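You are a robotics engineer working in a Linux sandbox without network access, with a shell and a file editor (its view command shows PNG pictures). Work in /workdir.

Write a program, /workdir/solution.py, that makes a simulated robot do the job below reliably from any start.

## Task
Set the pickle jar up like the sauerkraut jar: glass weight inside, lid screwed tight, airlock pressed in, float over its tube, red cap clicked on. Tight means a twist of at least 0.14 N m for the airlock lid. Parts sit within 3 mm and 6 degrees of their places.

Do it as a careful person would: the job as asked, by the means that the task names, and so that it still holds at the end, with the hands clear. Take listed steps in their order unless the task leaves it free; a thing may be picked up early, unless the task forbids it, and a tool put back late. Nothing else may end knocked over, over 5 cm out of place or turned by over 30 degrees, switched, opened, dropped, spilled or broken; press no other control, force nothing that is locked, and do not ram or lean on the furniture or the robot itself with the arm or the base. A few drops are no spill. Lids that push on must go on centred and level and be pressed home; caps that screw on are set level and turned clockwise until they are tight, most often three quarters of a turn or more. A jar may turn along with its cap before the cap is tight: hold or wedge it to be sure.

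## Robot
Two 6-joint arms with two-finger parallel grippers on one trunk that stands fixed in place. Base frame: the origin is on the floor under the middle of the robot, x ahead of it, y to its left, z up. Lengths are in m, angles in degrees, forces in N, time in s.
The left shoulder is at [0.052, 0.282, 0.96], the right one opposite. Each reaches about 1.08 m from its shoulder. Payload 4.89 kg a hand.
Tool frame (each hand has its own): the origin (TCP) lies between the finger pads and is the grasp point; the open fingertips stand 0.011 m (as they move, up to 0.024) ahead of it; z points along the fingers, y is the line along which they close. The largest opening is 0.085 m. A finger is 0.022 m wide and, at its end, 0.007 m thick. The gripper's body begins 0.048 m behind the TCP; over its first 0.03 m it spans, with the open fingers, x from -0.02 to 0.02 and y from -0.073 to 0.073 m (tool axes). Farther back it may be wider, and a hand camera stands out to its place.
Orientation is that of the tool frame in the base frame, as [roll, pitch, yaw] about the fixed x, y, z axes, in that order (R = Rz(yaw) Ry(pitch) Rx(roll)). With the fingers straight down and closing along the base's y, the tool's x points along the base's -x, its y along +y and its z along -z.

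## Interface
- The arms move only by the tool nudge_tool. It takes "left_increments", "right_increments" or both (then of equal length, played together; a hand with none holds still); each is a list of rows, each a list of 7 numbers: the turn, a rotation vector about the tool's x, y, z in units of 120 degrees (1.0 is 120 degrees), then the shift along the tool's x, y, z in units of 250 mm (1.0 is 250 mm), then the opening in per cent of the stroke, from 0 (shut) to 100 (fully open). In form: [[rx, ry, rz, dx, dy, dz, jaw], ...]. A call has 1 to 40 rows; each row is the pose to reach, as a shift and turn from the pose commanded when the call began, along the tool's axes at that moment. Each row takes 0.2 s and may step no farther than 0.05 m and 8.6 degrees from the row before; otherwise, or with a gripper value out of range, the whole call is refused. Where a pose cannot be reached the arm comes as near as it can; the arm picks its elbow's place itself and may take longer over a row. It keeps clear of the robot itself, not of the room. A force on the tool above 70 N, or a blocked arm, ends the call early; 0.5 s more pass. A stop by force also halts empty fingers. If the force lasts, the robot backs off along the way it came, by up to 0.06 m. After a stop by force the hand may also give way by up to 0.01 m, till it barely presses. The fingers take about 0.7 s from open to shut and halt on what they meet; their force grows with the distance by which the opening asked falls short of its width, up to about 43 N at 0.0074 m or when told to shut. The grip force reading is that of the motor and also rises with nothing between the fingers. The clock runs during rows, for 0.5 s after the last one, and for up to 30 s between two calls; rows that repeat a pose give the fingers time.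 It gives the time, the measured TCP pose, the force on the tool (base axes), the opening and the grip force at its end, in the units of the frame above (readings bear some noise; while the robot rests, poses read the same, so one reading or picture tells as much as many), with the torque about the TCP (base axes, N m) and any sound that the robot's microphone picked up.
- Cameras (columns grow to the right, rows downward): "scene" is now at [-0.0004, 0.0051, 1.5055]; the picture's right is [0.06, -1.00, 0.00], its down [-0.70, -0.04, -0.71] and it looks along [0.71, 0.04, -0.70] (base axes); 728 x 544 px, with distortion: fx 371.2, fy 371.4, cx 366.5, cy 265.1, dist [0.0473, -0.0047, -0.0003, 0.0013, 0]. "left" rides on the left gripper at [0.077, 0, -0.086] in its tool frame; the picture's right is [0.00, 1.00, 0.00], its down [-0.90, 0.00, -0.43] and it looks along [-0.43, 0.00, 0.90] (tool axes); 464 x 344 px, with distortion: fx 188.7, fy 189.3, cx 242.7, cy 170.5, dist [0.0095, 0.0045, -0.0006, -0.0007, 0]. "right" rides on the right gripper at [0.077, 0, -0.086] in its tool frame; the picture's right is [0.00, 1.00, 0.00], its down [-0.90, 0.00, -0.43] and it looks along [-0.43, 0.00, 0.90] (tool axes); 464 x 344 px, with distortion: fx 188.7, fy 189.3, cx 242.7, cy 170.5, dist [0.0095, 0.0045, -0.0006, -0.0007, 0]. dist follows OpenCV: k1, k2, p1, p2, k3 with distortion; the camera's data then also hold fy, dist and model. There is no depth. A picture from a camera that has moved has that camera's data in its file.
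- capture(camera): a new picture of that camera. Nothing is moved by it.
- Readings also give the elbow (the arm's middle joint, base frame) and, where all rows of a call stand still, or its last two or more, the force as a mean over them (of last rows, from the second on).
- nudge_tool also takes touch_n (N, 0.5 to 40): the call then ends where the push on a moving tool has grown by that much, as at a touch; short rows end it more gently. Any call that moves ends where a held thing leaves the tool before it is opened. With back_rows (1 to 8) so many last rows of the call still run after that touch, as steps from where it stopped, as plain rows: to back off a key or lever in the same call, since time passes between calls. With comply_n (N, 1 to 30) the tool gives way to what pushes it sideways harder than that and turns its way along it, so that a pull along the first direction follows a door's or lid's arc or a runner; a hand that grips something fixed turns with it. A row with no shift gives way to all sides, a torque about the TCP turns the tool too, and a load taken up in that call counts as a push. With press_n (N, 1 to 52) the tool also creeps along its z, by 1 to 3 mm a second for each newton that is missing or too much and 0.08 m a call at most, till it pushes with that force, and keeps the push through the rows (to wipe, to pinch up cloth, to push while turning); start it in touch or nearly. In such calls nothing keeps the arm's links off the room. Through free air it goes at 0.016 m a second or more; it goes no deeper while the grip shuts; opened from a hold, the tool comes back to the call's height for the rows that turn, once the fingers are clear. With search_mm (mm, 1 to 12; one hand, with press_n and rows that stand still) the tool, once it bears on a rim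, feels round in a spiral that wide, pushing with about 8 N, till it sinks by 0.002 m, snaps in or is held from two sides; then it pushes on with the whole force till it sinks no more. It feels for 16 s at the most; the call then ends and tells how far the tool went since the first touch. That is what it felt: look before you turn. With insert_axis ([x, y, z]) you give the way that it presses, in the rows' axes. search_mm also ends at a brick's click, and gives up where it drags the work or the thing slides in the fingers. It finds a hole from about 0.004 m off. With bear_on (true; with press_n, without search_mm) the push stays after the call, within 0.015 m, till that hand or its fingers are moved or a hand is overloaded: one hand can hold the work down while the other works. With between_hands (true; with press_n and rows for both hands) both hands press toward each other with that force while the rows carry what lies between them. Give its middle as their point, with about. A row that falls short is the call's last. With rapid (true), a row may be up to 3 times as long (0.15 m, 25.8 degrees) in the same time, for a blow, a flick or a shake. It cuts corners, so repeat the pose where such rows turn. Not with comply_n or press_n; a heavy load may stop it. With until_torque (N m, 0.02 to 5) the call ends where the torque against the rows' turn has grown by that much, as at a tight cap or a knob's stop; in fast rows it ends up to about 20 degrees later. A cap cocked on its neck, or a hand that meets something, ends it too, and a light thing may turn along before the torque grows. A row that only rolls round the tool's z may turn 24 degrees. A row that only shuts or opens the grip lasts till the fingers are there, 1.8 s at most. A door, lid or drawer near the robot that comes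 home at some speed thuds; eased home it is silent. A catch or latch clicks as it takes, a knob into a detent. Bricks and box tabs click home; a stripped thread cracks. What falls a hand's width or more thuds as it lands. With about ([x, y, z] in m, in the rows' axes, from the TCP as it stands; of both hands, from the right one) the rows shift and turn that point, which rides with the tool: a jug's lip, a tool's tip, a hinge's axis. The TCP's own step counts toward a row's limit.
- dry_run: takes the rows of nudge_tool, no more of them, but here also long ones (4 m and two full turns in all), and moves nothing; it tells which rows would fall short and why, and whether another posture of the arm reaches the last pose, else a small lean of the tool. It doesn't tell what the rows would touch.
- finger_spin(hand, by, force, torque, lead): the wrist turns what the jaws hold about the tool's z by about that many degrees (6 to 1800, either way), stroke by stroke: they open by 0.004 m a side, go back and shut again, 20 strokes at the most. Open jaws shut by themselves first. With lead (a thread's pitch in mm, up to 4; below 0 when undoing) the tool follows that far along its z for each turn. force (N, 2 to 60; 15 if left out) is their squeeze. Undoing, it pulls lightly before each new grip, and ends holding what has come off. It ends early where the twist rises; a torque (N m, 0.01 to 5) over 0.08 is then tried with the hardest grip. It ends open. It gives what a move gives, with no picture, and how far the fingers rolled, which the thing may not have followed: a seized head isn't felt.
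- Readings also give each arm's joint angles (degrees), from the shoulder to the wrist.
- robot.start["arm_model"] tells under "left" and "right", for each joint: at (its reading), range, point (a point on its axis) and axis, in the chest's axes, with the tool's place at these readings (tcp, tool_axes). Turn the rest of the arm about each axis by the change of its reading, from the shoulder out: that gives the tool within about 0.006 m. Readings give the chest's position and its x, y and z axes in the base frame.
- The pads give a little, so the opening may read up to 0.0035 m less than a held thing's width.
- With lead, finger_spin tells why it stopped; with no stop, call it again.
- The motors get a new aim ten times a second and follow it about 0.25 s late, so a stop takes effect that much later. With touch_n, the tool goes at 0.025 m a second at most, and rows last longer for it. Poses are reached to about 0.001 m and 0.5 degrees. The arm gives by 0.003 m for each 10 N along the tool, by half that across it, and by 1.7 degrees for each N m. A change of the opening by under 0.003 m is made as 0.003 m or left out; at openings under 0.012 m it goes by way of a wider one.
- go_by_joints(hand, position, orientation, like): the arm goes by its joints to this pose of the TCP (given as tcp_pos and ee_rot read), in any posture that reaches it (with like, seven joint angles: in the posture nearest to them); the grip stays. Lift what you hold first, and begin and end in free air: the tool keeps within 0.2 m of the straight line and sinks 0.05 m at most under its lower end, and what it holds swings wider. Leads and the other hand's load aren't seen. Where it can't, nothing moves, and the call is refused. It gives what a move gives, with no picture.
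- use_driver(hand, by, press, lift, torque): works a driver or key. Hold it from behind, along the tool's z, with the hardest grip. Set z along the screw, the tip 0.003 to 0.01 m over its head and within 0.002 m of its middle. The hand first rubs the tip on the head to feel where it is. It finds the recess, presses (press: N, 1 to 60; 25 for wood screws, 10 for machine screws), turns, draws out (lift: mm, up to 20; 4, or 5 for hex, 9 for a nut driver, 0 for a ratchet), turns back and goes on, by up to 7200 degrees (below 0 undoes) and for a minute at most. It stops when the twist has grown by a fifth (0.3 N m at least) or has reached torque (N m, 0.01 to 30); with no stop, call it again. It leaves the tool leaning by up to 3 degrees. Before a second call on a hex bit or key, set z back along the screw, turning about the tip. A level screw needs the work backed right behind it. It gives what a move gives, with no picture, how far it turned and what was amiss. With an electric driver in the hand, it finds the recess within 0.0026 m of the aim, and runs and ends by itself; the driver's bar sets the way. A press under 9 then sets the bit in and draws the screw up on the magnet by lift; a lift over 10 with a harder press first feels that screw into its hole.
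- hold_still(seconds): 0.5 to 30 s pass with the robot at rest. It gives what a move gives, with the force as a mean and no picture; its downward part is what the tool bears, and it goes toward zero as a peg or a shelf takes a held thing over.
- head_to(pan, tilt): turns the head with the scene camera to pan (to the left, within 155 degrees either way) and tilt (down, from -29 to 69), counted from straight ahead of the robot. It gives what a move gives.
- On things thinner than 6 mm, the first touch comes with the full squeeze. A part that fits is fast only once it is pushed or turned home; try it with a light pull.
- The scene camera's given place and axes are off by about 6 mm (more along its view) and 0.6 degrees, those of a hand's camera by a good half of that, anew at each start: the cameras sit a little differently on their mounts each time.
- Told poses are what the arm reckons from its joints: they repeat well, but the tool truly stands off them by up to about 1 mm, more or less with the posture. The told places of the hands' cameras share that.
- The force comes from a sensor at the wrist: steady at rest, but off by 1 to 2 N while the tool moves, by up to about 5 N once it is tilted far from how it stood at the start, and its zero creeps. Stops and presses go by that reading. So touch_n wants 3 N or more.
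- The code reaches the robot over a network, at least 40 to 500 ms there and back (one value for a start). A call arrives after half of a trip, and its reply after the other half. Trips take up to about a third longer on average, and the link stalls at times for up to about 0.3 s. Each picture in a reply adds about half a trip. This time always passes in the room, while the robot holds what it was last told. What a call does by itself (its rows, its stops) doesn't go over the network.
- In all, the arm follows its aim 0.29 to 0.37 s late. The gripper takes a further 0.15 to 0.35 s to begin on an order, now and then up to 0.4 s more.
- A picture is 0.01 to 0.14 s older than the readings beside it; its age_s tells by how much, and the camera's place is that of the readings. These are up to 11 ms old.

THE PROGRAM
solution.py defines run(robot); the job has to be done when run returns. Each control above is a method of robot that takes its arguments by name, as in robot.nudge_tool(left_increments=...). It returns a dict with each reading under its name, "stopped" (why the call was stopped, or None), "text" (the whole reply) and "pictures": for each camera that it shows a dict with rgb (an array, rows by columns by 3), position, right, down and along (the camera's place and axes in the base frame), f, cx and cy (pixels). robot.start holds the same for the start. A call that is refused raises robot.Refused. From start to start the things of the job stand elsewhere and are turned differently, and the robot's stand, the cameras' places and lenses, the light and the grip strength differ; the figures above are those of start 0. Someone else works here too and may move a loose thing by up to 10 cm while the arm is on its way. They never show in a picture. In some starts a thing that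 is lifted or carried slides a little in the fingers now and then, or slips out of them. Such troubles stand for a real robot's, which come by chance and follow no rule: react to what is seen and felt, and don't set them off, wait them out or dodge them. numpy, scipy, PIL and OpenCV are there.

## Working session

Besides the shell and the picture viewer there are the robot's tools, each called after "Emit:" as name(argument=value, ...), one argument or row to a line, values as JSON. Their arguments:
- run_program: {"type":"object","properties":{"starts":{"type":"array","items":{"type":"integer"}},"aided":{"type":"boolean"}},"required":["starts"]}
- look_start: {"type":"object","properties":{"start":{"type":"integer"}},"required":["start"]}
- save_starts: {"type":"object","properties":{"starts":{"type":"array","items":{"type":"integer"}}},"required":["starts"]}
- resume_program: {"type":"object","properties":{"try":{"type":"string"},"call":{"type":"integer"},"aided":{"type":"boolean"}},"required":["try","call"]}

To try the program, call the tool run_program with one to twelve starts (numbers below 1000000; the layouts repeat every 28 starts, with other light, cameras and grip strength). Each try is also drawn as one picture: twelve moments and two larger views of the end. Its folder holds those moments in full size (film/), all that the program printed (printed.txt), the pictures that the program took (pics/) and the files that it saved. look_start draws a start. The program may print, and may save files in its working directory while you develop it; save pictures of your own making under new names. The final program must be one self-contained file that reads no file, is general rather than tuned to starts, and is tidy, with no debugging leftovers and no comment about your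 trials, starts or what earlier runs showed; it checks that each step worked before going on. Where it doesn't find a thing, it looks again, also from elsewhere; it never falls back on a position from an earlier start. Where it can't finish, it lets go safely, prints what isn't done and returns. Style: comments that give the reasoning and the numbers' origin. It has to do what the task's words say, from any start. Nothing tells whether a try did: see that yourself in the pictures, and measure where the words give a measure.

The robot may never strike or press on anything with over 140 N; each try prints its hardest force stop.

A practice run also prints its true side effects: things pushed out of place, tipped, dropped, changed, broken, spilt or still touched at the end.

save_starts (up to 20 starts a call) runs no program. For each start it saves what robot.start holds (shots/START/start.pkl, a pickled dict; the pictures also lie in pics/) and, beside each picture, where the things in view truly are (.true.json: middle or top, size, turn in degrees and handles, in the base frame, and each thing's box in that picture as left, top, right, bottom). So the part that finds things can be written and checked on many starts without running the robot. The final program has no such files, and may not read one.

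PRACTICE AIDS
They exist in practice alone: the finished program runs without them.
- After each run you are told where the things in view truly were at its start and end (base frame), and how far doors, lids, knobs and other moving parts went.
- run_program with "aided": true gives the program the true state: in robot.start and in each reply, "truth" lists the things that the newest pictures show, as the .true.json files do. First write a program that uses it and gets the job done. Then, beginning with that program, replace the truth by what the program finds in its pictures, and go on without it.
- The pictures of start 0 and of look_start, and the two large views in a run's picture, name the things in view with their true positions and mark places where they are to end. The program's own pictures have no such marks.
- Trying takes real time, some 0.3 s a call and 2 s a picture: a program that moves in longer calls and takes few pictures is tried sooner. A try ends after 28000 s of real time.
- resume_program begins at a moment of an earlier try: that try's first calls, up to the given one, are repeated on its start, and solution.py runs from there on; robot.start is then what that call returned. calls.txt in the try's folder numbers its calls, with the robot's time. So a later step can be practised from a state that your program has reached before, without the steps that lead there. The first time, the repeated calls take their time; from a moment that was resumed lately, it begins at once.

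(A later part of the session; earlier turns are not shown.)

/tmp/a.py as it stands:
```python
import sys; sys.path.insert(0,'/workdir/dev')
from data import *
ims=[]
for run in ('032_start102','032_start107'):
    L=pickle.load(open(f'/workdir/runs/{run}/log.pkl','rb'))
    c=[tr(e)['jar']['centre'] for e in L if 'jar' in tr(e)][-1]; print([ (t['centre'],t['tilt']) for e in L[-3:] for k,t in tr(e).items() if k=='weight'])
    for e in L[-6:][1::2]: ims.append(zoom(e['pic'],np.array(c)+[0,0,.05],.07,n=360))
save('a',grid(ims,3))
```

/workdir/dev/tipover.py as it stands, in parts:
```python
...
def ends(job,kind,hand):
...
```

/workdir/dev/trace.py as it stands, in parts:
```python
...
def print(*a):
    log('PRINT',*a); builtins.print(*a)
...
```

Emit:
run_program(
  starts=[224,225,226,227],
)

```text
start 224: the program ran to its end; ended at 437 s after 234 calls; force stops 0; side effects: none; picture: runs/050_start224/film.png
truly, at the start (base frame, m): pickle jar middle [0.798, 0.128, 0.803], turned -58.0 degrees; glass weight middle [0.663, 0.282, 0.754], turned 21.0 degrees; airlock float middle [0.866, -0.086, 0.763], turned 7.0 degrees; airlock lid middle [0.678, 0.143, 0.757], turned 109.0 degrees; airlock middle [0.64, -0.026, 0.757], turned 10.0 degrees; airlock cap middle [0.627, -0.116, 0.746], turned -49.0 degrees; drying block middle [0.79, -0.05, 0.754], turned -90.0 degrees; chew tower leaflet middle [0.881, 0.53, 0.873], turned 90.0 degrees
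truly, at the end (base frame, m): pickle jar middle [0.796, 0.128, 0.803], turned -59.0 degrees; glass weight middle [0.797, 0.129, 0.848], turned 10.0 degrees; airlock float middle [0.797, 0.129, 0.913], turned 25.0 degrees; airlock lid middle [0.796, 0.128, 0.869], turned 19.0 degrees; airlock middle [0.796, 0.128, 0.911], turned -150.0 degrees; airlock cap middle [0.796, 0.128, 0.951], turned -28.0 degrees
The lid is tight: it resists a twist of 0.27 N m.
The pickle jar is set up.

start 225: the program ran to its end; ended at 432 s after 239 calls; force stops 0; side effects: none; picture: runs/050_start225/film.png
truly, at the start (base frame, m): pickle jar middle [0.858, -0.04, 0.803], turned 81.0 degrees; glass weight middle [0.996, 0.107, 0.754], turned 117.0 degrees; airlock float middle [0.672, -0.115, 0.763], turned 108.0 degrees; airlock lid middle [0.776, 0.088, 0.757], turned 7.0 degrees; airlock middle [0.689, -0.205, 0.757], turned -31.0 degrees; airlock cap middle [0.737, -0.103, 0.746], turned -32.0 degrees
truly, at the end (base frame, m): pickle jar middle [0.854, -0.04, 0.803], turned 72.0 degrees; glass weight middle [0.855, -0.04, 0.848], turned 98.0 degrees; airlock float middle [0.854, -0.04, 0.913], turned 106.0 degrees; airlock lid middle [0.854, -0.04, 0.869], turned -102.0 degrees; airlock middle [0.854, -0.04, 0.911], turned -162.0 degrees; airlock cap middle [0.854, -0.04, 0.951], turned -22.0 degrees
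The lid is tight: it resists a twist of 0.37 N m.
The pickle jar is set up.

start 226: the program ran to its end; ended at 492 s after 283 calls; force stops 0; side effects: none; picture: runs/050_start226/film.png
truly, at the start (base frame, m): pickle jar middle [0.887, 0.11, 0.803], turned 103.0 degrees; glass weight middle [1.001, 0.18, 0.754], turned -166.0 degrees; airlock float middle [0.901, 0.202, 0.763], turned 113.0 degrees; airlock lid middle [0.791, 0.231, 0.757], turned -127.0 degrees; airlock middle [0.773, -0.02, 0.757], turned 79.0 degrees; airlock cap middle [0.726, 0.079, 0.746], turned -23.0 degrees; drying block middle [0.84, 0.0, 0.754], turned -90.0 degrees
truly, at the end (base frame, m): pickle jar middle [0.885, 0.112, 0.803], turned 95.0 degrees; glass weight middle [0.886, 0.112, 0.848], turned 145.0 degrees; airlock float middle [0.885, 0.113, 0.913], turned 159.0 degrees; airlock lid middle [0.885, 0.112, 0.869], turned 124.0 degrees; airlock middle [0.885, 0.112, 0.911], turned -150.0 degrees; airlock cap middle [0.885, 0.112, 0.951], turned -23.0 degrees
The lid is tight: it resists a twist of 0.35 N m.
The pickle jar is set up.

start 227: the program ran to its end; ended at 452 s after 247 calls; force stops 0; side effects: none; picture: runs/050_start227/film.png
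truly, at the start (base frame, m): pickle jar middle [0.815, 0.112, 0.803], turned 119.0 degrees; glass weight middle [0.893, 0.16, 0.754], turned 124.0 degrees; airlock float middle [0.939, 0.068, 0.763], turned -54.0 degrees; airlock lid middle [0.723, 0.27, 0.757], turned -17.0 degrees; airlock middle [0.842, 0.225, 0.757], turned -79.0 degrees; airlock cap middle [0.759, 0.004, 0.746], turned 143.0 degrees
truly, at the end (base frame, m): pickle jar middle [0.812, 0.112, 0.803], turned 117.0 degrees; glass weight middle [0.812, 0.113, 0.848], turned -158.0 degrees; airlock float middle [0.811, 0.112, 0.913], turned -84.0 degrees; airlock lid middle [0.812, 0.112, 0.869], turned -116.0 degrees; airlock middle [0.812, 0.112, 0.911], turned 162.0 degrees; airlock cap middle [0.812, 0.112, 0.951], turned 123.0 degrees
The lid is tight: it resists a twist of 0.25 N m.
The pickle jar is set up.
```

```bash
cd /workdir && cmp solution.py /tmp/solution_final.py && echo "solution.py unchanged" && cat > dev/ends.py <<'EOF'
import glob,cv2,numpy as np
tiles=[]
for d in sorted(glob.glob('/workdir/runs/04[89]_start*')+glob.glob('/workdir/runs/050_start*')):
    im=cv2.imread(sorted(glob.glob(d+'/film/*.png'))[-1])
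    h,w=im.shape[:2]; im=cv2.resize(im[int(h*.22):int(h*.60),int(w*.36):int(w*.68)],(256,228),interpolation=cv2.INTER_CUBIC)
    cv2.putText(im,d[-3:],(5,20),0,0.7,(0,255,255),2); tiles.append(im)
while len(tiles)%7: tiles.append(0*tiles[0])
cv2.imwrite('/workdir/v/ends.png',np.vstack([np.hstack(tiles[i:i+7]) for i in range(0,len(tiles),7)])); print(len(tiles))
EOF
python3 dev/ends.py; grep -H "Setting\|Clearing\|Not done" runs/04[89]_start*/printed.txt runs/050_start*/printed.txt; cat runs/04[89]_start*/printed.txt runs/050_start*/printed.txt | grep -o "0\.[0-9]* N m" | sort | uniq -c
```

```text
solution.py unchanged
28
runs/048_start203/printed.txt:Setting the airlock: the airlock does not snap in.
runs/048_start209/printed.txt:Setting the airlock: the airlock left the fingers.
runs/048_start210/printed.txt:Setting the float: the float left the fingers.
runs/048_start210/printed.txt:Setting the float: the float left the fingers.
runs/049_start212/printed.txt:Setting the lid: the lid left the fingers.
      2 0.21 N m
      1 0.22 N m
      9 0.24 N m
      8 0.25 N m
      3 0.26 N m
      3 0.27 N m
      1 0.35 N m
      1 0.37 N m
```

View /workdir/v/ends.png

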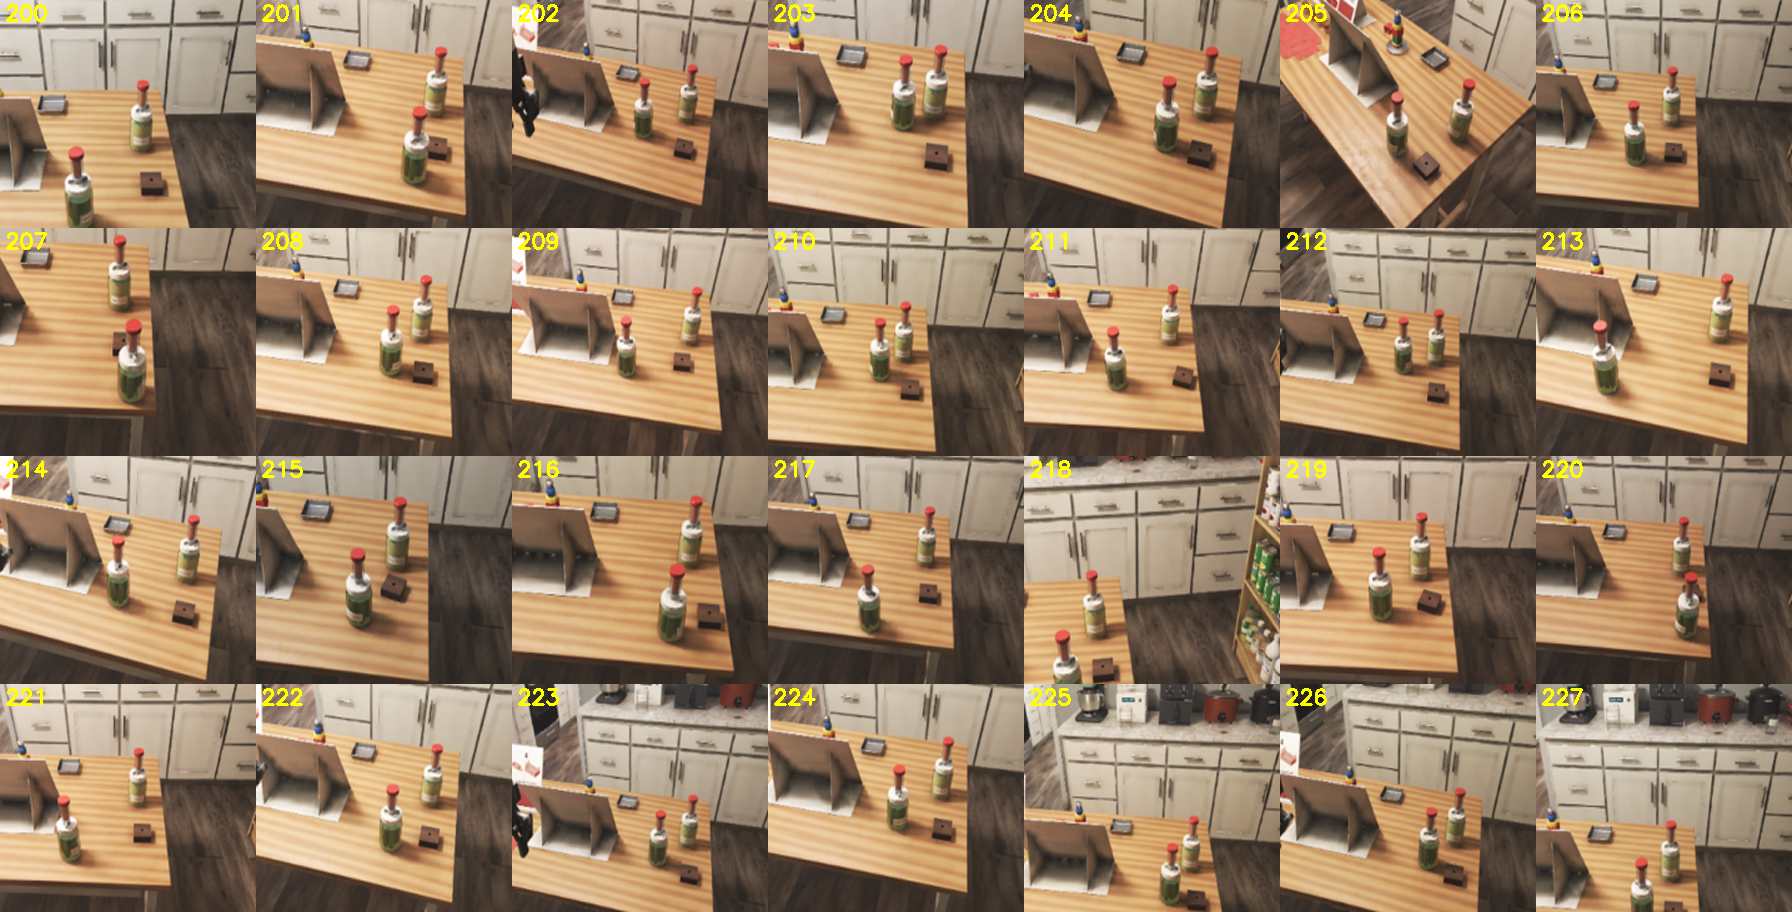

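```bash
cd /workdir && cmp solution.py runs/050_start227/solution.py && cmp solution.py runs/048_start200/solution.py && echo "solution.py is the tested file" && wc -l solution.py && grep -c -E "note\(|truth|pickle\.|open\(" solution.py
```

```text
solution.py is the tested file
1858 solution.py
0
```

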